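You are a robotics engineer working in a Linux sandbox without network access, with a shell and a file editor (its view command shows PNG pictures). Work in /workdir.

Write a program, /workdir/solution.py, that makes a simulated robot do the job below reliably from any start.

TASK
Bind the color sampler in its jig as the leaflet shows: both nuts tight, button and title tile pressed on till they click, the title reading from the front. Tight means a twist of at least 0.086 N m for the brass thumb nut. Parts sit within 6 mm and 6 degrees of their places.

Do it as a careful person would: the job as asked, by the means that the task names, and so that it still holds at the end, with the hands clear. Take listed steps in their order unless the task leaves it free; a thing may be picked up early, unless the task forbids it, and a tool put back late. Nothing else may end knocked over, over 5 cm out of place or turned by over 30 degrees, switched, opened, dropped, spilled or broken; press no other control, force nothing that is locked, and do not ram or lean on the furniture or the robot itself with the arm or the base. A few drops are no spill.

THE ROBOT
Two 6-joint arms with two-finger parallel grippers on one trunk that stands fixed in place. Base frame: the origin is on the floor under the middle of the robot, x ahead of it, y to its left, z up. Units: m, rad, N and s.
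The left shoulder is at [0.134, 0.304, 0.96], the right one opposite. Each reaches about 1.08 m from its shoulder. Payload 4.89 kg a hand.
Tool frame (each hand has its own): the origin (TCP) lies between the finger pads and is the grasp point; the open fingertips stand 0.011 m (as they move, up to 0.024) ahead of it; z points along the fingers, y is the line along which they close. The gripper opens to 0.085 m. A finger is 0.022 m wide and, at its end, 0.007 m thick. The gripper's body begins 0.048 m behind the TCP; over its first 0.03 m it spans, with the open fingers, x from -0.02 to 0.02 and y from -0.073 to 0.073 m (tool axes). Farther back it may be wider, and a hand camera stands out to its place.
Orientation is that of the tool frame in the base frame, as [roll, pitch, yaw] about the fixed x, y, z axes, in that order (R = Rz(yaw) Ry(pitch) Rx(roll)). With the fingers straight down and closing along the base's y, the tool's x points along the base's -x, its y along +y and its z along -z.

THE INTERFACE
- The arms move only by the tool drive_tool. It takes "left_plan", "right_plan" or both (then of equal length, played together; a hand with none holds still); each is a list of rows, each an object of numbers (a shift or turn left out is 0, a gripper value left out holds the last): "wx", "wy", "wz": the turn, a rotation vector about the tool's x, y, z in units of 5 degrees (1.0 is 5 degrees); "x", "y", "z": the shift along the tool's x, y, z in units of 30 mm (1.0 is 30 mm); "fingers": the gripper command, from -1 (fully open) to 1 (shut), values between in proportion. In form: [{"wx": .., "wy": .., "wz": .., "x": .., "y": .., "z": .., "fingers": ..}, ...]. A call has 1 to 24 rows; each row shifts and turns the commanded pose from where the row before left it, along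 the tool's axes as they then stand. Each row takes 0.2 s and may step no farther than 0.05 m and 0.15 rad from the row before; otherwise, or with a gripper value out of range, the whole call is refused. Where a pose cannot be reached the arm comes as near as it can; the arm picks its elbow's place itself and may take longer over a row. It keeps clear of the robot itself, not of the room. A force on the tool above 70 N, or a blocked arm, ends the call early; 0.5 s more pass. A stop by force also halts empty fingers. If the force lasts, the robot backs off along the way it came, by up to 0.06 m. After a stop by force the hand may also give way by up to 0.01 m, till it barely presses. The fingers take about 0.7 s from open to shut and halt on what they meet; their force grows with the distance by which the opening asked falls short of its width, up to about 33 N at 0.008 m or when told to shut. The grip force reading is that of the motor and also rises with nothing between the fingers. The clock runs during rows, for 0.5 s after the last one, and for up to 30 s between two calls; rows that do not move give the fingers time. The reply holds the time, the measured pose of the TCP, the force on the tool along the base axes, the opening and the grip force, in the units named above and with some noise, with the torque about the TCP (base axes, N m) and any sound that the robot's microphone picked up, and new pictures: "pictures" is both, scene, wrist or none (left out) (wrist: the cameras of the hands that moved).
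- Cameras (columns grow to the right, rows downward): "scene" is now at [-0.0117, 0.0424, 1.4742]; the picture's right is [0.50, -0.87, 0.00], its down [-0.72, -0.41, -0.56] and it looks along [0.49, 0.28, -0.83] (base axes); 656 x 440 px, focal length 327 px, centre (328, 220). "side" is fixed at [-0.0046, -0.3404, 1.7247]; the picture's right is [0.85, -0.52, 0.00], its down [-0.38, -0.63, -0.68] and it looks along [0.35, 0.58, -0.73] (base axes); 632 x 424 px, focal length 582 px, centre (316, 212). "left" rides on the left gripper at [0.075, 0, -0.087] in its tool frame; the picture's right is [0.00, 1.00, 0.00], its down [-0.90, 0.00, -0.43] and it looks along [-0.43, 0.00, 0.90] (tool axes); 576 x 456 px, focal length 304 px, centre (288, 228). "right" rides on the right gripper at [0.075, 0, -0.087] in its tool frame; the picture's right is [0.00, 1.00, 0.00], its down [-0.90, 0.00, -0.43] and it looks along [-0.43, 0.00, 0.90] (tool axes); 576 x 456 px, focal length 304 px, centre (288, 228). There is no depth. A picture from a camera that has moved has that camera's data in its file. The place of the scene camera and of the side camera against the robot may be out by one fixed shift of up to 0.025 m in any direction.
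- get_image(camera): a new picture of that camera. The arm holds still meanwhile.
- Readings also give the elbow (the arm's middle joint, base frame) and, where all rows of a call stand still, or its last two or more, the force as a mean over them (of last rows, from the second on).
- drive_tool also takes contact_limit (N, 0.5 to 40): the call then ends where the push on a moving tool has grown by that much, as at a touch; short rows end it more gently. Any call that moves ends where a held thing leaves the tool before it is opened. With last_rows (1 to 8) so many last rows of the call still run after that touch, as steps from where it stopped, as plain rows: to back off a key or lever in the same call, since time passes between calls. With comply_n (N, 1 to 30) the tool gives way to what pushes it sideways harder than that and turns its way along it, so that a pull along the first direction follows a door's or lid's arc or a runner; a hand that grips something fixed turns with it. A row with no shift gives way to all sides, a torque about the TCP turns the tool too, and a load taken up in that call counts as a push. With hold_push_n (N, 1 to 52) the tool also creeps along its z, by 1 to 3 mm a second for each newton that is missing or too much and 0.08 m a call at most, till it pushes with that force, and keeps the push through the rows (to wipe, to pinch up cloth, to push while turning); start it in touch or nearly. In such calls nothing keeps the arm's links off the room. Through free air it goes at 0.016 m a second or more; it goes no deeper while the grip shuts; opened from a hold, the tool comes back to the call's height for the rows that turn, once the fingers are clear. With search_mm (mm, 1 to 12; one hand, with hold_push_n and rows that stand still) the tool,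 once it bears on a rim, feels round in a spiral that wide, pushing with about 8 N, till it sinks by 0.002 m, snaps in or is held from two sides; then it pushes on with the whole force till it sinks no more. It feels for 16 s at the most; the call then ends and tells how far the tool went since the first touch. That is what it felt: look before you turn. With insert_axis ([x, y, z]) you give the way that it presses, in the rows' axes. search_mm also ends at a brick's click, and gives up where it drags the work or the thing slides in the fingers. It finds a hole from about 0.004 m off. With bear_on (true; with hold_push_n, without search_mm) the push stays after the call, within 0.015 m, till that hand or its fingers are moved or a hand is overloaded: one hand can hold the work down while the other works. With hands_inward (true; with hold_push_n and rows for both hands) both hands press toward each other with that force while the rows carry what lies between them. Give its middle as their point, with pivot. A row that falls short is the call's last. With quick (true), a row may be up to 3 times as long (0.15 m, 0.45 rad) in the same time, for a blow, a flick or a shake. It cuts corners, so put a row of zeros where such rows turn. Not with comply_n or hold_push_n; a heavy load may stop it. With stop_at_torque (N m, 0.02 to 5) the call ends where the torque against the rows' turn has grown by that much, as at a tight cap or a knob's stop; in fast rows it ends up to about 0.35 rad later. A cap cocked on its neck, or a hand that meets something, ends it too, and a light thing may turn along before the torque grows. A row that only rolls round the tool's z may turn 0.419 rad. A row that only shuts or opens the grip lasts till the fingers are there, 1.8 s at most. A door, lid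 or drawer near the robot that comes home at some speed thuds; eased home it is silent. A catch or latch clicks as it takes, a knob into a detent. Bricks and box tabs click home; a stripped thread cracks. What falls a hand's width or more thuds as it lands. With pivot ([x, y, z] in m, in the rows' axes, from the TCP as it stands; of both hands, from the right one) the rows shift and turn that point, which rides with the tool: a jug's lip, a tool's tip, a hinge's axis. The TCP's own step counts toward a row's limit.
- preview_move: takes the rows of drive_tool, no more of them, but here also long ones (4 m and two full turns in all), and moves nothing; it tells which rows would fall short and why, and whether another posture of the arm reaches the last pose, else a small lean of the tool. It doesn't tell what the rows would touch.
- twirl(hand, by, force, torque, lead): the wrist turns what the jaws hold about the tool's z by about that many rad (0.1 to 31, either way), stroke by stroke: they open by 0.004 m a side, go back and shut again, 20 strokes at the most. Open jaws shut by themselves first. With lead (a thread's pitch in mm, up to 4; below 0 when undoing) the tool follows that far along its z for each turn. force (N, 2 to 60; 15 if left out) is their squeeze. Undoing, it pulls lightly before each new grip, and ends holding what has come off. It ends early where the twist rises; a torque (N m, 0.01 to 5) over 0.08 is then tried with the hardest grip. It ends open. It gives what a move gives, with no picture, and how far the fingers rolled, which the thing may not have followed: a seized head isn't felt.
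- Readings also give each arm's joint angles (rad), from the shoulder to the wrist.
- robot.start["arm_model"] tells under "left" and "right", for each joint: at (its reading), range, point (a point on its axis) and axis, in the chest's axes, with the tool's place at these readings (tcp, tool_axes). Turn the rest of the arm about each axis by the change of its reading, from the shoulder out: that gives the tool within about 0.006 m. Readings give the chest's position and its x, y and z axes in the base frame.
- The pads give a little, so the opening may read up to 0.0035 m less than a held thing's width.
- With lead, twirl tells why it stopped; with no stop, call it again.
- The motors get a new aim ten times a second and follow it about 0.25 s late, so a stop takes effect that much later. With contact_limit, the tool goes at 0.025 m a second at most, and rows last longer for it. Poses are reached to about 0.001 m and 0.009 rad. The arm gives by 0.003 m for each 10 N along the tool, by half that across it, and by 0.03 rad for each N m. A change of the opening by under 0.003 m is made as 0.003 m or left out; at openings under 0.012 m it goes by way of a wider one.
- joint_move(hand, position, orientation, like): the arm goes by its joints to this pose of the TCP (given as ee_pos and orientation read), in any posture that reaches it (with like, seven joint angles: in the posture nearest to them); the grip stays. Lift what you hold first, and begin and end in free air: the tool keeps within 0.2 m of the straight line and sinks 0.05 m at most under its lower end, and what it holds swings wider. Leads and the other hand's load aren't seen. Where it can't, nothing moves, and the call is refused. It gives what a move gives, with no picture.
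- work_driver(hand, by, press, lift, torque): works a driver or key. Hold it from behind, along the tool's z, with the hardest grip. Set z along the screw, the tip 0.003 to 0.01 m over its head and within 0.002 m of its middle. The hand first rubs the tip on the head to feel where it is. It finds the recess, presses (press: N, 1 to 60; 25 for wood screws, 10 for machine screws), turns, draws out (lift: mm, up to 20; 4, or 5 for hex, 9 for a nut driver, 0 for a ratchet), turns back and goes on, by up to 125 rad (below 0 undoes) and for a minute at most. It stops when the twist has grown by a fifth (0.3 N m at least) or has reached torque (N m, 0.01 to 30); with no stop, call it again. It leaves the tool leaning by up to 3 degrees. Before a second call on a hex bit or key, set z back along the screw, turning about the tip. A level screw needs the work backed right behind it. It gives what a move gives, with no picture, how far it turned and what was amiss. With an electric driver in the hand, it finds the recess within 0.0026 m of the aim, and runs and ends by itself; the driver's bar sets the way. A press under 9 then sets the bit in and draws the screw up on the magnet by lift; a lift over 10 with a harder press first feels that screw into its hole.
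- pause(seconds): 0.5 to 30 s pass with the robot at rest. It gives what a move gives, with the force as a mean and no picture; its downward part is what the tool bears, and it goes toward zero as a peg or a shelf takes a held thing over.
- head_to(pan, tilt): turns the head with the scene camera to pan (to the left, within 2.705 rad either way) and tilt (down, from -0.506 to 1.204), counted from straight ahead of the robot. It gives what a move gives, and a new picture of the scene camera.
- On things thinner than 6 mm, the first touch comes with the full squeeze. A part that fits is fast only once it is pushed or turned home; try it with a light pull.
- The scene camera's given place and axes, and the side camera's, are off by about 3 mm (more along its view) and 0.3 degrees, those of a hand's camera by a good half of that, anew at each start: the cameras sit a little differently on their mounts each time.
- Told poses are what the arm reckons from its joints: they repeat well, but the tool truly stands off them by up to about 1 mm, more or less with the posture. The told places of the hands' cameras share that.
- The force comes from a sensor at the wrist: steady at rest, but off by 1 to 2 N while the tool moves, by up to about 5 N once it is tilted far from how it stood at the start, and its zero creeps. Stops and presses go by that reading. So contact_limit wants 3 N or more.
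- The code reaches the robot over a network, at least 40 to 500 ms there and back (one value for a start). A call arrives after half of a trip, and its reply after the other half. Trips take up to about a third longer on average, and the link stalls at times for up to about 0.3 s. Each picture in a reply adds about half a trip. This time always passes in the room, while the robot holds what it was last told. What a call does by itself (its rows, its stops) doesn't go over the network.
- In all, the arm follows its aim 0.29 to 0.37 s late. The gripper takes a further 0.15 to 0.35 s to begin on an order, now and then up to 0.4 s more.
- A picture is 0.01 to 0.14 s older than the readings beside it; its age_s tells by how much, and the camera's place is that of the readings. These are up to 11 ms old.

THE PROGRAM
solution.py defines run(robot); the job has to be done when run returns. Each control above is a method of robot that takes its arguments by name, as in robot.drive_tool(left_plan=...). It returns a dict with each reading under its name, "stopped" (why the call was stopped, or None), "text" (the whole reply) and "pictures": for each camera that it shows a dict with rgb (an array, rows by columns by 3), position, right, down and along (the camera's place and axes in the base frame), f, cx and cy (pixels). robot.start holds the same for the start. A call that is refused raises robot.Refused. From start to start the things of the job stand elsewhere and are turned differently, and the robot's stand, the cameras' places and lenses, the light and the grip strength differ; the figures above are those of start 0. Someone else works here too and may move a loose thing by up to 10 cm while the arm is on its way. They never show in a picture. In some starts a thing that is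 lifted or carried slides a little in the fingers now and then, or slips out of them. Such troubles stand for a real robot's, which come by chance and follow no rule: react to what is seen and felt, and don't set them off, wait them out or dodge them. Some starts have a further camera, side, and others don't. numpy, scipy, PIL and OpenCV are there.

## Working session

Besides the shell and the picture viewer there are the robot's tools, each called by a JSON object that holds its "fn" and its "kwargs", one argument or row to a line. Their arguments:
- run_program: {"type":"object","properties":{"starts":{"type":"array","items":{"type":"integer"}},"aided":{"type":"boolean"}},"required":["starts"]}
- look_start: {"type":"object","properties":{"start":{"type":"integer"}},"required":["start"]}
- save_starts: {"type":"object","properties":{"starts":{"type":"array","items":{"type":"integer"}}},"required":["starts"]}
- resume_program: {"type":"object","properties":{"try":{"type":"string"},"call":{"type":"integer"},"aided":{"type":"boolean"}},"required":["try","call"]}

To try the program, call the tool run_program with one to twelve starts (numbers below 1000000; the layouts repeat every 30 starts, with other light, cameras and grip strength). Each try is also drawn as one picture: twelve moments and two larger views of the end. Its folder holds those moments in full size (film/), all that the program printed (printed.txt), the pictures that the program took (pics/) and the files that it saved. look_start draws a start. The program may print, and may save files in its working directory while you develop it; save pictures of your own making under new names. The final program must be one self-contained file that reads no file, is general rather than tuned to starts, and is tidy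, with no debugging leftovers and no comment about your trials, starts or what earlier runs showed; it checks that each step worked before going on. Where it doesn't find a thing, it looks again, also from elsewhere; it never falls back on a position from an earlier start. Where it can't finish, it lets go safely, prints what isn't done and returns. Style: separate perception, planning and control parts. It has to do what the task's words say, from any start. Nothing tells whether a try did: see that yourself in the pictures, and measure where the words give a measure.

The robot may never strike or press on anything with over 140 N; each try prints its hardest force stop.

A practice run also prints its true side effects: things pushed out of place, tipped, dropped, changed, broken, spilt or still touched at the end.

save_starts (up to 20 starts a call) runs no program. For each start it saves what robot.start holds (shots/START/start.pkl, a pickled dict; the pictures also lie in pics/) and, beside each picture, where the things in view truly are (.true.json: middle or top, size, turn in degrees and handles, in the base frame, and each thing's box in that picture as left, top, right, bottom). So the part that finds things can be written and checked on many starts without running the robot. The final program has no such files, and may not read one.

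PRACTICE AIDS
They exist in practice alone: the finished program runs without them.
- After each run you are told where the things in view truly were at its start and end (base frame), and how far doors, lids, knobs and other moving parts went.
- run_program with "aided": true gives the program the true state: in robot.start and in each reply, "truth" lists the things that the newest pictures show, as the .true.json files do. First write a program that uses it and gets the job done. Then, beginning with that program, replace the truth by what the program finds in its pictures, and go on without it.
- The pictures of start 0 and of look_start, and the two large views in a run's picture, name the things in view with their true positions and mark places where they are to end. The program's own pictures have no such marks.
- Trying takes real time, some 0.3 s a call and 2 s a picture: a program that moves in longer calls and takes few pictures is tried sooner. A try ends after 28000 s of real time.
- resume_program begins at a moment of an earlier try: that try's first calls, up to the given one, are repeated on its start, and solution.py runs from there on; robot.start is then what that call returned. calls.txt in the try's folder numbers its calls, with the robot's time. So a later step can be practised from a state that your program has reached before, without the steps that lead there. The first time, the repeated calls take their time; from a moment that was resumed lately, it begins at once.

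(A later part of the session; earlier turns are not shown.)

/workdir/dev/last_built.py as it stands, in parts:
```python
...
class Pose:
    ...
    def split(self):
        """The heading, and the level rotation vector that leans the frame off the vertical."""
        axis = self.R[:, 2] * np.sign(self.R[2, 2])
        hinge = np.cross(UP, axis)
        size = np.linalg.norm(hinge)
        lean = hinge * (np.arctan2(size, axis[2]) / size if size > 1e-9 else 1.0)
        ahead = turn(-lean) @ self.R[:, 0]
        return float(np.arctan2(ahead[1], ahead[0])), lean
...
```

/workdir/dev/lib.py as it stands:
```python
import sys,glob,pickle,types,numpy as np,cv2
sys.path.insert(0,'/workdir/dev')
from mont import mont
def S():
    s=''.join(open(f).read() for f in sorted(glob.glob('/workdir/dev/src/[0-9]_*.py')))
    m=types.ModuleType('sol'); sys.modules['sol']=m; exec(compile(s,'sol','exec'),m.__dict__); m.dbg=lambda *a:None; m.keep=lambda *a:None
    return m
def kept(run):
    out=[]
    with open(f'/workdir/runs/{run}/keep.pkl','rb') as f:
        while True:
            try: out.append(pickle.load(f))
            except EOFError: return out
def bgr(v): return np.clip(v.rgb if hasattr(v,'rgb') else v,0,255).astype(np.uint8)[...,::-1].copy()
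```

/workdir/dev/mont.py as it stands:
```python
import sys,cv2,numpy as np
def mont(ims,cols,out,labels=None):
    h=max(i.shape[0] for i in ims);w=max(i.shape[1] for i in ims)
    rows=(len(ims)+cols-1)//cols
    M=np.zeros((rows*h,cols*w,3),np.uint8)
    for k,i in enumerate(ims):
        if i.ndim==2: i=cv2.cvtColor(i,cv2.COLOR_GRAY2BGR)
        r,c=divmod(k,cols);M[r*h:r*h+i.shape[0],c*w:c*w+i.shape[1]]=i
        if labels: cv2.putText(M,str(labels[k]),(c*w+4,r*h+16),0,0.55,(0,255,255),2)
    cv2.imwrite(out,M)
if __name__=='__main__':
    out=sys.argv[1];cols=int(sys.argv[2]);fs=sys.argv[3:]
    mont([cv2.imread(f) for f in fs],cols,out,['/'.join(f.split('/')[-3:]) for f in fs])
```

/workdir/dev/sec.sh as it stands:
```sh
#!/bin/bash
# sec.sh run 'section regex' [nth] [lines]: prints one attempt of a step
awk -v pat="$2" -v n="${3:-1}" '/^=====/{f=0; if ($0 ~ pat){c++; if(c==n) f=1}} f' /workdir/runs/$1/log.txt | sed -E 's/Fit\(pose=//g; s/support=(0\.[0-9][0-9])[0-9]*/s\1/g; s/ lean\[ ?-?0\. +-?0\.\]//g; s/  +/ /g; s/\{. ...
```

```bash
cd /workdir && grep -E "SEEN|SETBACK|=====" runs/018_start74/log.txt | grep -v "^=====" | sed -E 's/Fit\(pose=//; s/support=(0\.[0-9][0-9])[0-9]*/s\1/; s/  +/ /g' | cut -c1-150; python3 - <<'EOF'
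import sys,re,glob,numpy as np,collections
D=collections.defaultdict(list)
for f in sorted(glob.glob('/workdir/runs/018_*/log.txt')):
    o=[]
    for l in open(f):
        if l.startswith('SEEN') and 'True' in l:
            n=l[5:l.index(' Fit')]; o.append(f"{n[:2]}{float(l.split('off [')[1].strip(']\n').split()[2]):.1f}")
    print(f.split('/')[-2][-2:],' '.join(o))
EOF
```

```text
SEEN blue leaf <[489.01 315.1 755.96] h89.12 lean[ 0.89 -0.16]>, s0.74, count=464) True off [-0.3116 0.0177 1.3344]
SETBACK stack the spacer the spacer did not go over the posts t 212.5
SEEN spacer <[490.2 383.5 757.99] h90.00 lean[ 0.22 -0.45]>, s0.52, count=188) False off [-0.0583 0.4252 0.3601]
SEEN spacer <[490.03 383.29 758.08] h89.71 lean[-0.1 -0.79]>, s0.75, count=188) True off [-0.2247 0.2128 0.4493]
SEEN green leaf <[489.06 314.84 760.6 ] h88.87 lean[-0.04 -0.68]>, s0.80, count=465) True off [-0.2641 -0.24 -0.0228]
SETBACK stack the spacer the spacer did not go over the posts t 460.1
SEEN spacer <[490.39 383.38 762.44] h90.51 lean[-0.61 -0.02]>, s0.51, count=188) False off [ 0.1359 0.3026 -1.191 ]
SEEN spacer <[490.09 383.53 763.75] h90.58 lean[ 0.25 -0.38]>, s0.81, count=187) True off [-0.1634 0.4616 0.1205]
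SEEN yellow leaf <[488.98 315.08 767.28] h88.71 lean[ 0.03 -0.37]>, s0.84, count=457) True off [-0.3411 -0.0008 0.6541]
SEEN spacer <[490.19 383.43 769.43] h89.77 lean[-0.37 -0.38]>, s0.77, count=187) True off [-0.069 0.3589 -0.1923]
SEEN orange leaf <[488.7 315.06 773.16] h88.87 lean[ 0.03 -0.33]>, s0.86, count=456) True off [-0.6165 -0.0193 0.529 ]
SEEN spacer <[489.66 383.58 776.09] h88.42 lean[ 0.21 -0.79]>, s0.74, count=185) True off [-0.6019 0.5067 0.463 ]
SEEN red leaf <[489.21 315.38 778.55] h88.67 lean[-0.21 0.03]>, s0.84, count=454) True off [-0.1109 0.2988 -0.0741]
SEEN spacer <[490.47 383.99 785.43] h89.13 lean[-0.45 -0.65]>, s0.77, count=182) True off [0.2098 0.9219 3.8079]
SETBACK stack the spacer the spacer is not down on the stack t 969.4
SEEN spacer <[490.23 383.96 785.41] h89.07 lean[-0.44 -0.4 ]>, s0.80, count=182) True off [-0.0266 0.8918 3.7817]
SEEN spacer <[490.16 383.99 785.55] h88.99 lean[-0.01 -0.71]>, s0.73, count=183) True off [-0.0984 0.9138 3.9212]
SEEN front cover <[489.31 315.26 786.89] h88.87 lean[1.29 0.12]>, s0.71, count=628) True off [-0.0067 0.1773 2.2647]
SETBACK stack the front cover the front cover is not down on the stack t 1215.1
SEEN front cover <[489.34 314.68 787.07] h88.84 lean[1.55 0.28]>, s0.68, count=624) True off [ 0.017 -0.4039 2.4471]
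SEEN front cover <[489.79 314.51 786.7 ] h88.80 lean[ 1.26 -0.28]>, s0.66, count=626) True off [ 0.4671 -0.5736 2.07 ]
SEEN nut <[470.8 383.75 797.63] h89.21 lean[0. 0.]>, s0.67, count=128) True off [-0.4636 0.4183 -0.065 ]
SETBACK screw on the second nut the nut slipped out of the fingers t 1523.5
SEEN nut <[509.35 384.53 802.42] h89.21 lean[0. 0.]>, s0.18, count=129) False off [0.0908 1.7146 4.7226]
SEEN nut <[508.99 383.5 801.53] h89.21 lean[0. 0.]>, s0.59, count=128) True off [-0.2655 0.6883 3.8382]
SETBACK screw on the second nut the nut is not down on the cover t 1778.3
SEEN nut <[508.69 383.07 797.52] h89.21 lean[0. 0.]>, s0.57, count=128) True off [-0.5654 0.2609 -0.1794]
SEEN nut <[508.9 383.1 796.82] h89.21 lean[0. 0.]>, s0.62, count=129) True off [-0.3546 0.2902 -0.8791]
SEEN front cover <[489.6 314.84 786.88] h89.28 lean[ 0.91 -2.49]>, s0.55, count=469) False off [-0.185 0.3295 0.1861]
SEEN button <[489.92 256.44 796.59] h88.80 lean[0. 0.]>, s0.61, count=115) True off [1.3837 0.0796 3.1717]
SEEN front cover <[489.21 314.19 787.21] h89.27 lean[ 0.64 -2.88]>, s0.52, count=497) False off [-0.5748 -0.3207 0.5188]
SEEN title tile <[489.63 314.52 794.73] h88.55 lean[0. 0.]>, s0.67, count=448) True off [-0.1128 0.1939 0.0392]
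60 bl-0.6 sp0.2 gr0.2 sp0.1 ye-0.2 sp0.1 or0.2 sp0.1 re-1.1 sp-0.2 fr0.3 nu1.2 nu1.0 fr0.2 fr0.1 bu2.9 fr-0.1 ti1.1
61 bl0.3 sp-0.1 gr-0.3 sp0.4 ye0.4 sp0.6 or0.5 sp0.1 re-0.6 sp-0.2 fr0.6 nu0.9 nu0.6 fr0.0 bu3.3 fr-0.0 ti1.1
65 bl-0.3 sp-0.3 gr-0.2 sp-0.0 ye-0.0 sp-0.1 or0.5 sp-0.0 re-0.8 sp-0.1 fr0.5 nu0.3 nu1.3 fr0.3 bu2.8 fr-0.1 ti0.8
66 bl0.0 sp0.7 gr2.1 sp0.8 ye1.6 sp1.2 or1.6 sp1.0 re0.4 sp0.6 fr1.2 nu0.9 nu1.1 fr1.4 bu3.1 fr-0.1 ti2.1
67 bl0.2 sp0.4 gr-0.2 sp0.3 ye0.4 sp0.2 or-0.0 sp0.1 re-0.3 sp-0.2 fr0.7 nu1.4 nu0.9 fr0.1 bu2.8 fr0.0 ti1.0
70 bl0.4 sp0.5 gr-0.4 sp0.1 ye-0.1 sp0.2 or0.3 sp-0.1 re-0.7 sp0.3 fr0.4 nu0.6 nu0.6 fr0.3 bu2.8 fr-0.1 ti0.8
74 bl1.3 sp0.4 gr-0.0 sp0.1 ye0.7 sp-0.2 or0.5 sp0.5 re-0.1 sp3.8 sp3.8 sp3.9 fr2.3 fr2.4 fr2.1 nu-0.1 nu3.8 nu-0.2 nu-0.9 bu3.2 ti0.0
76 bl0.5 sp1.0 gr0.3 sp1.5 ye0.6 sp0.8 or0.3 sp0.4 re0.0 sp0.4 fr0.6 nu1.1 nu1.6 fr0.7 bu2.5 fr-0.4 ti1.1
77 bl0.5 sp1.1 gr0.4 sp0.4 ye0.2 sp0.1 or0.5 sp0.0 re0.0 sp-0.3 fr0.8 nu0.3 nu0.8 fr0.2 bu2.4 fr-0.2 ti1.5
78 bl-0.1 sp0.8 gr-0.1 sp0.3 ye-0.0 sp-0.0 or0.5 sp0.0 re-0.4 sp0.2 fr0.7 nu0.6 nu1.0 fr0.0 bu2.4 fr0.1 ti1.0
79 bl0.7 sp1.1 gr-0.4 sp1.0 ye0.1 sp0.3 or-0.5 sp0.2 re-0.4 sp-0.1 fr0.4 nu1.2 nu0.7 bu4.1 fr0.4 ti1.1
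83 bl-0.1 sp1.0 gr-0.3 sp0.5 ye-0.0 sp0.8 or0.4 sp0.1 re-0.1 sp-0.3 fr0.5 nu0.9 nu1.0 fr0.4 fr-0.0 fr-0.2 fr0.0 fr0.3 fr-0.2
```

```bash
cd /workdir && dev/sec.sh 018_start66 "green" 1 | grep -vE "miss " | tail -22 | cut -c1-160;  dev/sec.sh 018_start66 "green" 2 | grep -E "INSPECT|view|HELD|SEEN" | cut -c1-150; python3 - <<'EOF'
import sys; sys.path.insert(0,'/workdir/dev')
from lib import *
for r in ('018_start66','018_start77'):
  k=[o for t,o in kept(r) if t=='view']; last=None
  for i in range(len(k)):
    g=[(t['centre'],t['yaw'],t['tilt']) for t in k[i][5] if 'green p' in t['name']]
    if g!=last and i<75: print(r,i,g)
    last=g
EOF
```

```text
 t181.3 <[363.47 42.78 836.3 ] h89.67 lean[-0.23 0.09]> F [-0.7, 0.3, -0.3] [-0.03, -0.1, 0.02] w 0.0633 0.1 
 drive n5 <[323.74 43.41 797.21] h89.77 lean[ 0.63 -5.73]> 
 t183.1 <[323.87 43.48 796.7 ] h89.63 lean[ 0.77 -5.71]> F [-0.2, 0.3, 0.4] [-0.04, -0.02, 0.01] w 0.0633 0.1 
 view 29
HOVER <[323.54 43.51 755.38] h89.63 lean[ 0.5 -27.95]>, s0.96, count=159) [0.0231 0.0523 0. ]
 drive n24 <[323.87 43.48 761.76] h89.77 lean[ 0.63 -5.73]> {c4}
 t189.0 <[324.27 43.78 763. ] h89.63 lean[ 0.65 -5.71]> F [0.2, 0.4, 0.5] [-0.06, 0.04, 0.0] w 0.0633 0.0 
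 drive n2 <[323.87 43.48 758.85] h89.77 lean[ 0.63 -5.73]> {c4}
 t190.2 <[325.07 44.18 761.1 ] h89.63 lean[ 0.65 -5.71]> F [0.5, 1.8, 2.8] [-0.1, 0.05, -0.03] w 0.0633 0.7 
 drive n5 <[325.07 44.18 761.1 ] h89.77 lean[ 0.63 -5.73]> 
 t192.3 <[324.87 44.08 761.7 ] h89.58 lean[ 0.65 -5.48]> F [0.2, 1.4, 3.8] [-0.07, 0.12, -0.02] w 0.0595 0.4 
 drive n4 <[324.87 44.08 758.85] h89.77 lean[ 0.63 -5.73]> {c4}
 t193.7 <[324.67 44.08 761.8 ] h89.58 lean[ 0.65 -5.48]> F [0.8, 1.0, 2.6] [-0.1, 0.06, 0.0] w 0.0592 0.0 row 4 (left hand): touch
 drive n5 <[324.67 44.08 761.8 ] h89.77 lean[ 0.63 -5.73]> 
 t196.9 <[321.57 43.58 766.9 ] h89.60 lean[ 0.25 -5.19]> F [-10.5, 1.3, 18.3] [-0.16, 0.26, 0.09] w 0.0035 34.3 
 drive n5 <[321.57 43.58 766.9 ] h89.77 lean[ 0.63 -5.73]> 
 t200.1 <[321.47 43.38 767.1 ] h89.60 lean[ 0.25 -5.19]> F [0.0, 0.7, 0.4] [-0.11, 0.0, -0.01] w 0.0633 0.1 
SETBACK stack the green leaf the fingers missed the green leaf t 200.1
 drive n10 <[321.47 43.38 840. ] h89.77 lean[ 0.63 -5.73]> 
 t202.9 <[324.47 44.38 834.9 ] h89.59 lean[ 0.48 -5.6 ]> F [0.2, 1.0, -0.7] [-0.14, 0.03, -0.01] w 0.0633 0.1 
 drive n4 <[321.47 43.38 840. ] h89.77 lean[ 0.63 -5.73]> 
 t204.5 <[321.47 43.08 839.9 ] h89.59 lean[ 0.48 -5.6 ]> F [-0.2, 0.6, 0.3] [-0.1, -0.02, 0.0] w 0.0633 0.0 
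 view 30
 view 31
SEEN green leaf <[488.3 316.49 757.13] h90.07 lean[-2.43 0.71]>, s0.66, count=465) False off [-0.7566 0.7429 -3.0814]
 view 32
 view 33
 view 34
 view 35
 view 36
 view 37
INSPECT green leaf 0.93 <[292.8 44.01 744.34] h91.12 lean[-1.65 -0.3 ]>, s0.97, count=482) True
 view 38
HELD <[-0.63 0.04 19.08] h-0.33 lean[ 0.09 -0. ]> <[-0.63 0. 19.08] h0.00 lean[ 0.09 -0. ]>
 view 39
 view 40
 view 41
 view 42
 view 43
SEEN green leaf <[488.62 316.41 762.27] h90.13 lean[-1.93 -0.03]>, s0.85, count=462) True off [-0.4341 0.6669 2.0585]
018_start66 0 [([0.323, 0.043, 0.757], -91.0, 28)]
018_start66 30 [([0.293, 0.043, 0.743], -89.0, 178)]
018_start66 39 [([0.491, 0.316, 0.816], -90.0, 178)]
018_start66 40 [([0.489, 0.315, 0.8], -90.0, 179)]
018_start66 41 [([0.489, 0.315, 0.8], -90.0, 180)]
018_start66 42 [([0.49, 0.316, 0.761], -90.0, 178)]
018_start66 51 [([0.49, 0.315, 0.761], -90.0, 178)]
018_start66 66 [([0.49, 0.316, 0.761], -90.0, 178)]
018_start77 0 [([0.323, 0.0, 0.756], -90.0, 28)]
018_start77 26 [([0.318, -0.002, 0.754], -90.0, 24)]
018_start77 35 [([0.315, -0.002, 0.753], -90.0, 21)]
018_start77 45 [([0.311, -0.003, 0.752], -90.0, 19)]
018_start77 54 [([0.306, -0.003, 0.751], -90.0, 17)]
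018_start77 66 [([0.352, -0.003, 0.757], -90.0, 0)]
018_start77 69 [([0.489, 0.266, 0.825], -90.0, 0)]
018_start77 70 [([0.49, 0.265, 0.803], -90.0, 0)]
018_start77 71 [([0.49, 0.265, 0.762], -90.0, 0)]
```

```bash
cd /workdir && wc -l dev/src/*.py && cat dev/src/0_head.py dev/src/1_model.py dev/src/2_see.py
```

```text
   83 dev/src/0_head.py
  179 dev/src/1_model.py
  166 dev/src/2_see.py
  192 dev/src/3_find.py
  158 dev/src/4_plan.py
  115 dev/src/5_hand.py
  446 dev/src/6_job.py
   10 dev/src/only1.py
    4 dev/src/shim.py
   75 dev/src/t1.py
   24 dev/src/t2.py
   30 dev/src/t3.py
   34 dev/src/t4.py
 1516 total
"""Binds the colour sampler in its jig with the left arm and its hand camera."""
from dataclasses import dataclass
from functools import partial

import cv2
import numpy as np
from scipy.ndimage import gaussian_filter1d
from scipy.optimize import least_squares
from scipy.spatial.transform import Rotation
import pickle  #DBG
np.set_printoptions(precision=4, suppress=True, linewidth=170)  #DBG
def dbg(*a):  #DBG
    with open('log.txt', 'a') as f: print(*a, file=f)  #DBG
def keep(tag, obj):  #DBG
    with open('keep.pkl', 'ab') as f: pickle.dump((tag, obj), f)  #DBG

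MM = 0.001
UP = np.array([0.0, 0.0, 1.0])
FINGERS_DOWN = np.diag([1.0, -1.0, -1.0])


# ======================================================================== geometry

def turn(vector):
    return Rotation.from_rotvec(vector).as_matrix()


def wrap(angle):
    return (angle + np.pi) % (2 * np.pi) - np.pi


@dataclass
class Pose:
    """A frame: its origin p and its axes as the columns of R."""
    p: np.ndarray
    R: np.ndarray

    @staticmethod
    def level(p, heading):
        return Pose(np.array(p, float), turn(UP * heading))

    def __matmul__(self, other):
        return Pose(self.p + self.R @ other.p, self.R @ other.R)

    def inverse(self):
        return Pose(-self.R.T @ self.p, self.R.T)

    def apply(self, points):
        return np.asarray(points, float) @ self.R.T + self.p

    def shifted(self, shift):
        return Pose(self.p + shift, self.R)

    def at_height(self, z):
        return Pose(np.array([self.p[0], self.p[1], z]), self.R)

    def nudged(self, change):
        """Shifted along and turned about its own axes by the six numbers of change."""
        return self @ Pose(np.asarray(change[:3], float), turn(change[3:6]))

    @property
    def heading(self):
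        """The turn about the vertical that is left when the lean is taken out."""
        return self.split()[0]

    @property
    def lean(self):
        return float(np.linalg.norm(self.split()[1]))

    def split(self):
        """The heading, and the level rotation vector that leans the frame off the vertical."""
        axis = self.R[:, 2] * np.sign(self.R[2, 2])
        hinge = np.cross(UP, axis)
        size = np.linalg.norm(hinge)
        lean = hinge * (np.arctan2(size, axis[2]) / size if size > 1e-9 else 1.0)
        ahead = turn(-lean) @ self.R[:, 0]
        return float(np.arctan2(ahead[1], ahead[0])), lean
    def __repr__(self): return f'<{(self.p*1e3).round(2)} h{np.degrees(self.heading):.2f} lean{np.degrees(self.split()[1][:2]).round(2)}>'  #DBG


def tool_pose(p, heading, lean=(0.0, 0.0, 0.0)):
    """Fingers down, with the camera's side of the hand towards the heading."""
    return Pose(np.array(p, float), turn(lean) @ turn(UP * heading) @ FINGERS_DOWN)


# ======================================================================== the kit, the room and the hand

TABLE_Z = 0.74
RACK_HEIGHT = 13.5 * MM
PLATE = 3 * MM
PLATE_LENGTH, PLATE_WIDTH, SPACER_LENGTH = 160 * MM, 58 * MM, 24 * MM
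HOLE_ALONG, HOLE_ACROSS, HOLE_RADIUS = 68 * MM, 19 * MM, 3 * MM
JIG_HEIGHT = 12 * MM
POST_HEIGHT, POST_RADIUS = 44 * MM, 2.5 * MM
STUD_ALONG = -58 * MM
THREAD_PITCH_MM, TIGHT_TORQUE = 1.0, 0.14

# The room round the jig: the bench's extent, and the space taken by the leaflet, which leans back.
BENCH_LOW, BENCH_HIGH = np.array([-0.22, -0.42]), np.array([0.19, 0.42])
LEAFLET_FOOT, LEAFLET_SLOPE, LEAFLET_HEIGHT, LEAFLET_SIDES = 0.106, 0.55, 0.27, (-0.255, 0.215)
WALL_SIDES = (-0.43, 0.45)

SHOULDER = np.array([0.134, 0.304])
WRIST_MARGIN = np.radians(8)
LEVEL_ENOUGH = np.radians(3.5)
FULL_OPENING, GRIP_DEPTH = 85 * MM, 4 * MM
CAMERA_ON_TOOL = Pose(np.array([75.0, 0.0, -86.3]) * MM, turn([0, -0.4445, 0]) @ turn(UP * np.pi / 2))


def tip_reach(opening):
    """How far the fingertips stand ahead of the TCP at this opening."""
    return np.interp(opening / MM, [0, 21, 32, 58, 68, 85], [25.0, 25.3, 24.4, 20.8, 17.9, 12.1]) * MM


def hand_hull(opening):
    """Points on the outside of the fingers, the gripper's body and the camera, in the tool's frame."""
    half, tip = opening / 2, tip_reach(opening)
    sections = [(11 * MM, half + 8 * MM, tip), (11 * MM, half + 12 * MM, tip - 20 * MM),
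                (20 * MM, half + 32 * MM, tip - 40 * MM), (20 * MM, 73 * MM, -48 * MM), (45 * MM, 45 * MM, -100 * MM)]
    points = [(a * x, b * y, z) for x, y, z in sections for a in (-1, 0, 1) for b in (-1, 1)]
    return np.array(points + [(100 * MM, y, -75 * MM) for y in (-25 * MM, 25 * MM)])


@dataclass
class Outline:
    """Points on a part's edges, the outward normal there and how far a wall goes down from each."""
    points: np.ndarray
    normals: np.ndarray
    walls: np.ndarray

    def __add__(self, other):
        return Outline(np.vstack([self.points, other.points]), np.vstack([self.normals, other.normals]),
                       np.concatenate([self.walls, other.walls]))

    def with_foot(self):
        """Adds the lower edges of the walls, which bound the part where a wall faces the camera."""
        return self + Outline(self.points - self.walls[:, None] * UP, self.normals, -self.walls)


def edge(start, end, wall, spacing=2 * MM):
    """A straight edge with the material on its left."""
    start, end = np.array(start, float), np.array(end, float)
    length = np.linalg.norm(end - start)
    count = int(length / spacing) if length > 3 * MM else 0
    along = np.linspace(1.5 * MM, length - 1.5 * MM, count)[:, None] / length
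    normal = np.cross(end - start, UP) / length
    return Outline(start + along * (end - start), np.tile(normal, (count, 1)), np.full(count, wall))


def rectangle(length, width, wall, centre=(0, 0, 0), spacing=2 * MM):
    corners = [np.add(centre, (a * length / 2, b * width / 2, 0)) for a, b in ((1, -1), (1, 1), (-1, 1), (-1, -1))]
    edges = [edge(corners[i], corners[(i + 1) % 4], wall, spacing) for i in range(4)]
    return sum(edges[1:], edges[0])


def circle(radius, wall, centre=(0, 0, 0), hole=False, count=20):
    angles = np.linspace(0, 2 * np.pi, count, endpoint=False)
    out = np.column_stack([np.cos(angles), np.sin(angles), np.zeros(count)])
    return Outline(np.array(centre) + radius * out, -out if hole else out, np.full(count, wall))


def holes(along):
    left, right = (circle(HOLE_RADIUS, PLATE, (along, side * HOLE_ACROSS, 0), hole=True) for side in (1, -1))
    return left + right


def leaf_outline():
    return rectangle(PLATE_LENGTH, PLATE_WIDTH, PLATE) + holes(HOLE_ALONG)


def cover_outline():
    frame = rectangle(51 * MM, 37.2 * MM, 0.0, (0, 0, 1.5 * MM))
    return leaf_outline() + frame + circle(2.5 * MM, 4 * MM, (STUD_ALONG, 0, 4 * MM))


def tile_outline():
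    body = rectangle(46 * MM, 32 * MM, 7.5 * MM, (0, 0, -0.5 * MM), 1.5 * MM).with_foot()
    border = rectangle(40.3 * MM, 26.3 * MM, 0.0, spacing=1.5 * MM)
    return body + border + rectangle(27.6 * MM, 1.8 * MM, 0.0, (0, 8.1 * MM, 0), 1.5 * MM)


def jig_outline():
    """The jig's frame lies in the middle of the back cover's top, with x towards the posts."""
    outline = rectangle(220 * MM, 100 * MM, 8 * MM, (0, 0, -4 * MM), 4 * MM)
    x, y, gap = 80.5 * MM, 29.5 * MM, 21 * MM
    for s in (1, -1):
        outline += edge((s * x, s * y, 0), (s * x, -s * y, 0), 0.0, 2.5 * MM)
        outline += edge((-s * x, s * y, 0), (-s * gap, s * y, 0), 0.0, 2.5 * MM)
        outline += edge((s * gap, s * y, 0), (s * x, s * y, 0), 0.0, 2.5 * MM)
    return outline


def posts_outline():
    left, right = (circle(POST_RADIUS, 20 * MM, (HOLE_ALONG, side * HOLE_ACROSS, POST_HEIGHT - 1 * MM), count=32)
                   for side in (1, -1))
    return left + right


@dataclass(eq=False)
class Kind:
    """A kind of part. Its frame lies in the middle of its top; the fingers close along its y."""
    name: str
    colour: str
    length: float
    width: float
    height: float
    outline: Outline
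    hole_along: float = None
    round: bool = False

    @property
    def plate(self):
        return self.hole_along is not None

    @property
    def long(self):
        return self.length == PLATE_LENGTH

    def distance(self, x, y):
        """How far points of the part's frame lie outside its footprint."""
        if self.round:
            return np.hypot(x, y) - self.width / 2
        return np.maximum(np.abs(x) - self.length / 2, np.abs(y) - self.width / 2)

    def corners(self):
        return np.array([(a * self.length / 2, b * self.width / 2, z)
                         for a in (1, -1) for b in (1, -1) for z in (0, -self.height)])


def leaf(name, colour, outline=leaf_outline()):
    return Kind(name, colour, PLATE_LENGTH, PLATE_WIDTH, PLATE, outline, HOLE_ALONG)


JIG = Kind('jig', 'wood', 220 * MM, 100 * MM, JIG_HEIGHT, jig_outline())
SPACER = Kind('spacer', 'cream', SPACER_LENGTH, PLATE_WIDTH, PLATE,
              rectangle(SPACER_LENGTH, PLATE_WIDTH, PLATE) + holes(0.0), 0.0)
COVER = leaf('front cover', 'black', cover_outline())
NUT = Kind('nut', 'gold', 14 * MM, 14 * MM, 11 * MM,
           circle(7 * MM, 11 * MM, count=40).with_foot() + circle(2.5 * MM, 0.0, hole=True), round=True)
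BUTTON = Kind('button', 'teal', 22 * MM, 22 * MM, 8 * MM,
              circle(10.85 * MM, 7.3 * MM, (0, 0, -0.7 * MM), count=48).with_foot(), round=True)
TILE = Kind('title tile', 'cream', 46 * MM, 32 * MM, 8 * MM, tile_outline())

# What the leaflet shows on the back cover, from the bottom up.
STACK = [leaf('blue leaf', 'blue'), SPACER, leaf('green leaf', 'green'), SPACER, leaf('yellow leaf', 'gold'), SPACER,
         leaf('orange leaf', 'orange'), SPACER, leaf('red leaf', 'red'), SPACER, COVER]

# Mean and spread of log(red / green), log(blue / green) and log(brightness), with the bench as the white balance.
BENCH_COLOUR = np.array([-0.19, 0.07, 4.54])
COLOURS = {
    'table': ((-0.19, 0.07, 4.35), (0.05, 0.05, 0.40)),
    'shade': ((-0.31, -0.02, 4.05), (0.07, 0.07, 0.30)),
    'black': ((-0.13, -0.04, 3.65), (0.07, 0.05, 0.32)),
    'cream': ((-0.03, -0.14, 4.90), (0.05, 0.05, 0.35)),
    'wood': ((0.13, -0.34, 4.50), (0.05, 0.07, 0.50)),
    'gold': ((0.11, -0.88, 4.20), (0.07, 0.27, 0.50)),
    'orange': ((0.50, -0.85, 4.40), (0.12, 0.22, 0.40)),
    'red': ((0.80, -0.30, 3.80), (0.24, 0.18, 0.35)),
    'green': ((-0.57, -0.68, 4.30), (0.15, 0.18, 0.40)),
    'blue': ((-0.50, 0.50, 3.90), (0.12, 0.12, 0.35)),
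    'teal': ((-1.18, 0.00, 4.30), (0.25, 0.08, 0.35)),
}


# ======================================================================== perception: pictures and edges

class View:
    """One picture with its camera; mount is the correction to the camera's told place."""

    def __init__(self, picture, mount=np.zeros(6), opening=None):
        axes = np.column_stack([picture['right'], picture['down'], picture['along']])
        self.told = Pose(np.array(picture['position'], float), Rotation.from_matrix(axes).as_matrix())
        self.camera = self.told.nudged(mount)
        self.tool = self.told @ CAMERA_ON_TOOL.inverse()
        self.rgb = np.asarray(picture['rgb'], np.float32)
        self.focal = picture['f']
        self.centre = np.array([picture['cx'], picture['cy']]) - 0.5
        self.shares = None
        self.clear = np.zeros(self.rgb.shape[:2], np.uint8)
        self.clear[3:-3, 3:-3] = 1
        if opening is not None:
            self._hide_gripper(opening)

    def _hide_gripper(self, opening):
        inner, tip = opening / 2 - 1.2 * MM, tip_reach(opening) + 1.5 * MM
        blocks = [[(x, y, z) for x in (-40 * MM, 14 * MM) for y in (-70 * MM, 70 * MM) for z in (-48 * MM, -60 * MM)]]
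        for side in (1, -1):
            knuckle = tip - 40 * MM
            blocks.append([(x, side * y, z) for x in (-12 * MM, 12 * MM) for y in (inner, inner + 12 * MM)
                           for z in (tip, knuckle)])
            blocks.append([(x, side * y, z) for x in (-20 * MM, 20 * MM)
                           for y, z in ((inner + 1 * MM, knuckle), (inner + 32 * MM, knuckle + 4 * MM),
                                        (min(inner, 14 * MM), -50 * MM), (80 * MM, -50 * MM))])
        for corners in blocks:
            self.hide(self.tool.apply(corners))

    def hide(self, corners):
        """Leaves what the body with these corners covers out of all searches and fits."""
        pixels = np.rint(np.clip(self.project(corners), -5000, 5000)).astype(np.int32)
        cv2.fillConvexPoly(self.clear, cv2.convexHull(pixels), 0)

    def project(self, points, camera=None):
        camera = camera or self.camera
        local = (np.asarray(points) - camera.p) @ camera.R
        return local[..., :2] / np.maximum(local[..., 2:], 1e-3) * self.focal + self.centre

    def on_plane(self, pixels, z):
        slope = (np.asarray(pixels, float) - self.centre) / self.focal
        rays = np.concatenate([slope, np.ones_like(slope[..., :1])], -1) @ self.camera.R.T
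        return self.camera.p + rays * (z - self.camera.p[2]) / rays[..., 2:]

    def sample(self, pixels):
        pixels = np.asarray(pixels, np.float32)
        return cv2.remap(self.rgb, pixels[..., 0], pixels[..., 1], cv2.INTER_LINEAR,
                         borderMode=cv2.BORDER_REPLICATE)

    def shows(self, pixels):
        column, row = np.moveaxis(np.rint(pixels).astype(int), -1, 0)
        rows, columns = self.clear.shape
        return self.clear[np.clip(row, 0, rows - 1), np.clip(column, 0, columns - 1)] > 0


@dataclass
class EdgeMatch:
    """The outline points that a view should show, and the picture's edge found near each."""
    points: np.ndarray
    found: np.ndarray
    across: np.ndarray
    weight: np.ndarray

    def misses(self, view, pose, camera=None):
        return ((view.project(pose.apply(self.points), camera) - self.found) * self.across).sum(1)


def match_edges(view, outline, pose, reach):
    """Looks for the sharpest change of colour within reach pixels across each outline point."""
    points, normals = pose.apply(outline.points), outline.normals @ pose.R.T
    pixels = view.project(points)
    along = view.project(points + 1e-4 * np.cross(pose.R[:, 2], normals)) - pixels
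    along /= np.linalg.norm(along, axis=1, keepdims=True) + 1e-12
    across = np.column_stack([along[:, 1], -along[:, 0]])
    across *= np.sign(((view.project(points + 1e-4 * normals) - pixels) * across).sum(1))[:, None]
    wall = ((view.project(points - outline.walls[:, None] * pose.R[:, 2]) - pixels) * across).sum(1)
    use = view.shows(pixels) & (wall < 0.7)
    if use.sum() < 4:
        return EdgeMatch(np.zeros((0, 3)), np.zeros((0, 2)), np.zeros((0, 2)), np.zeros(0))
    pixels, along, across = pixels[use], along[use], across[use]
    offsets = np.arange(-reach - 3, reach + 3.01, 0.25)
    line = pixels[:, None] + offsets[None, :, None] * across[:, None]
    profile = sum(view.sample(line + k * along[:, None]) for k in (-1, 0, 1)) / 3
    slope = np.linalg.norm(gaussian_filter1d(profile, 2.8, axis=1, order=1), axis=2)[:, 11:-11] * 4
    offsets = offsets[11:-11]
    peaks = (slope[:, 1:-1] >= slope[:, :-2]) & (slope[:, 1:-1] >= slope[:, 2:])
    nearness = np.exp(-0.5 * (offsets[1:-1] / reach) ** 2)
    best = np.argmax(slope[:, 1:-1] * peaks * nearness, axis=1) + 1
    each = np.arange(len(best))
    before, peak, after = slope[each, best - 1], slope[each, best], slope[each, best + 1]
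    offset = offsets[best] + 0.125 * np.clip((after - before) / (2 * peak - before - after + 1e-6), -1, 1)
    weight = np.clip((peak - 1.5) / 4, 0, 1) * peaks[each, best - 1]
    return EdgeMatch(outline.points[use], pixels + offset[:, None] * across, across, weight)


@dataclass
class Fit:
    """A fitted pose, the share of the expected edge points that agree with it, and their number."""
    pose: Pose
    support: float
    count: int


def robust_solve(residuals, x, reach):
    """Least squares in which points far from their edge count little and x is drawn towards zero."""
    size = len(x)
    for _ in range(4):
        misses, weight = residuals(x)
        scale = np.sqrt(weight / (1 + (misses / (0.25 * reach)) ** 2))
        slopes = np.column_stack([(residuals(x + 0.01 * step)[0] - misses) / 0.01 for step in np.eye(size)])
        matrix = np.vstack([slopes * scale[:, None], np.eye(size)])
        x = x - np.linalg.lstsq(matrix, np.concatenate([misses * scale, x]), rcond=None)[0]
    return x


def edge_support(views, matches, pose):
    good = [(np.abs(m.misses(v, pose)) < 0.7) & (m.weight > 0.1) for v, m in zip(views, matches)]
    good = np.concatenate(good)
    return (float(good.mean()) if len(good) else 0.0), len(good)


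def fit_outline(views, outline, guess, freedom, reaches=(6, 3, 2, 1.5)):
    """Fits a part's pose to the pictures; freedom tells how far each of its six numbers may stray."""
    freedom = np.asarray(freedom, float)
    total = np.zeros(6)
    for reach in reaches:
        matches = [match_edges(view, outline, guess.nudged(total * freedom), reach) for view in views]
        weight = np.concatenate([m.weight for m in matches])

        def residuals(x):
            pose = guess.nudged(x * freedom)
            return np.concatenate([m.misses(v, pose) for v, m in zip(views, matches)]), weight

        total = robust_solve(residuals, total, reach)
    pose = guess.nudged(total * freedom)
    return Fit(pose, *edge_support(views, matches, pose))


def calibrate(views, jig):
    """Fits the jig's place and the camera's seat on the hand together; the jig's height is given."""
    freedom = np.array([5 * MM] * 3 + [0.01] * 3 + [20 * MM, 20 * MM, 0.1])
    outline, total = jig_outline(), np.zeros(9)

    def unpack(x):
        x = x * freedom
        return x[:6], jig.nudged([x[6], x[7], 0, 0, 0, x[8]])

    for reach in (8, 5, 3, 2, 1.5):
        matches = [match_edges(view, outline, unpack(total)[1], reach) for view in views]
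        weight = np.concatenate([m.weight for m in matches])

        def residuals(x):
            mount, pose = unpack(x)
            return np.concatenate([m.misses(v, pose, v.told.nudged(mount)) for v, m in zip(views, matches)]), weight

        total = robust_solve(residuals, total, reach)
        for view in views:
            view.camera = view.told.nudged(unpack(total)[0])
    mount, pose = unpack(total)
    return mount, Fit(pose, *edge_support(views, matches, pose))
```

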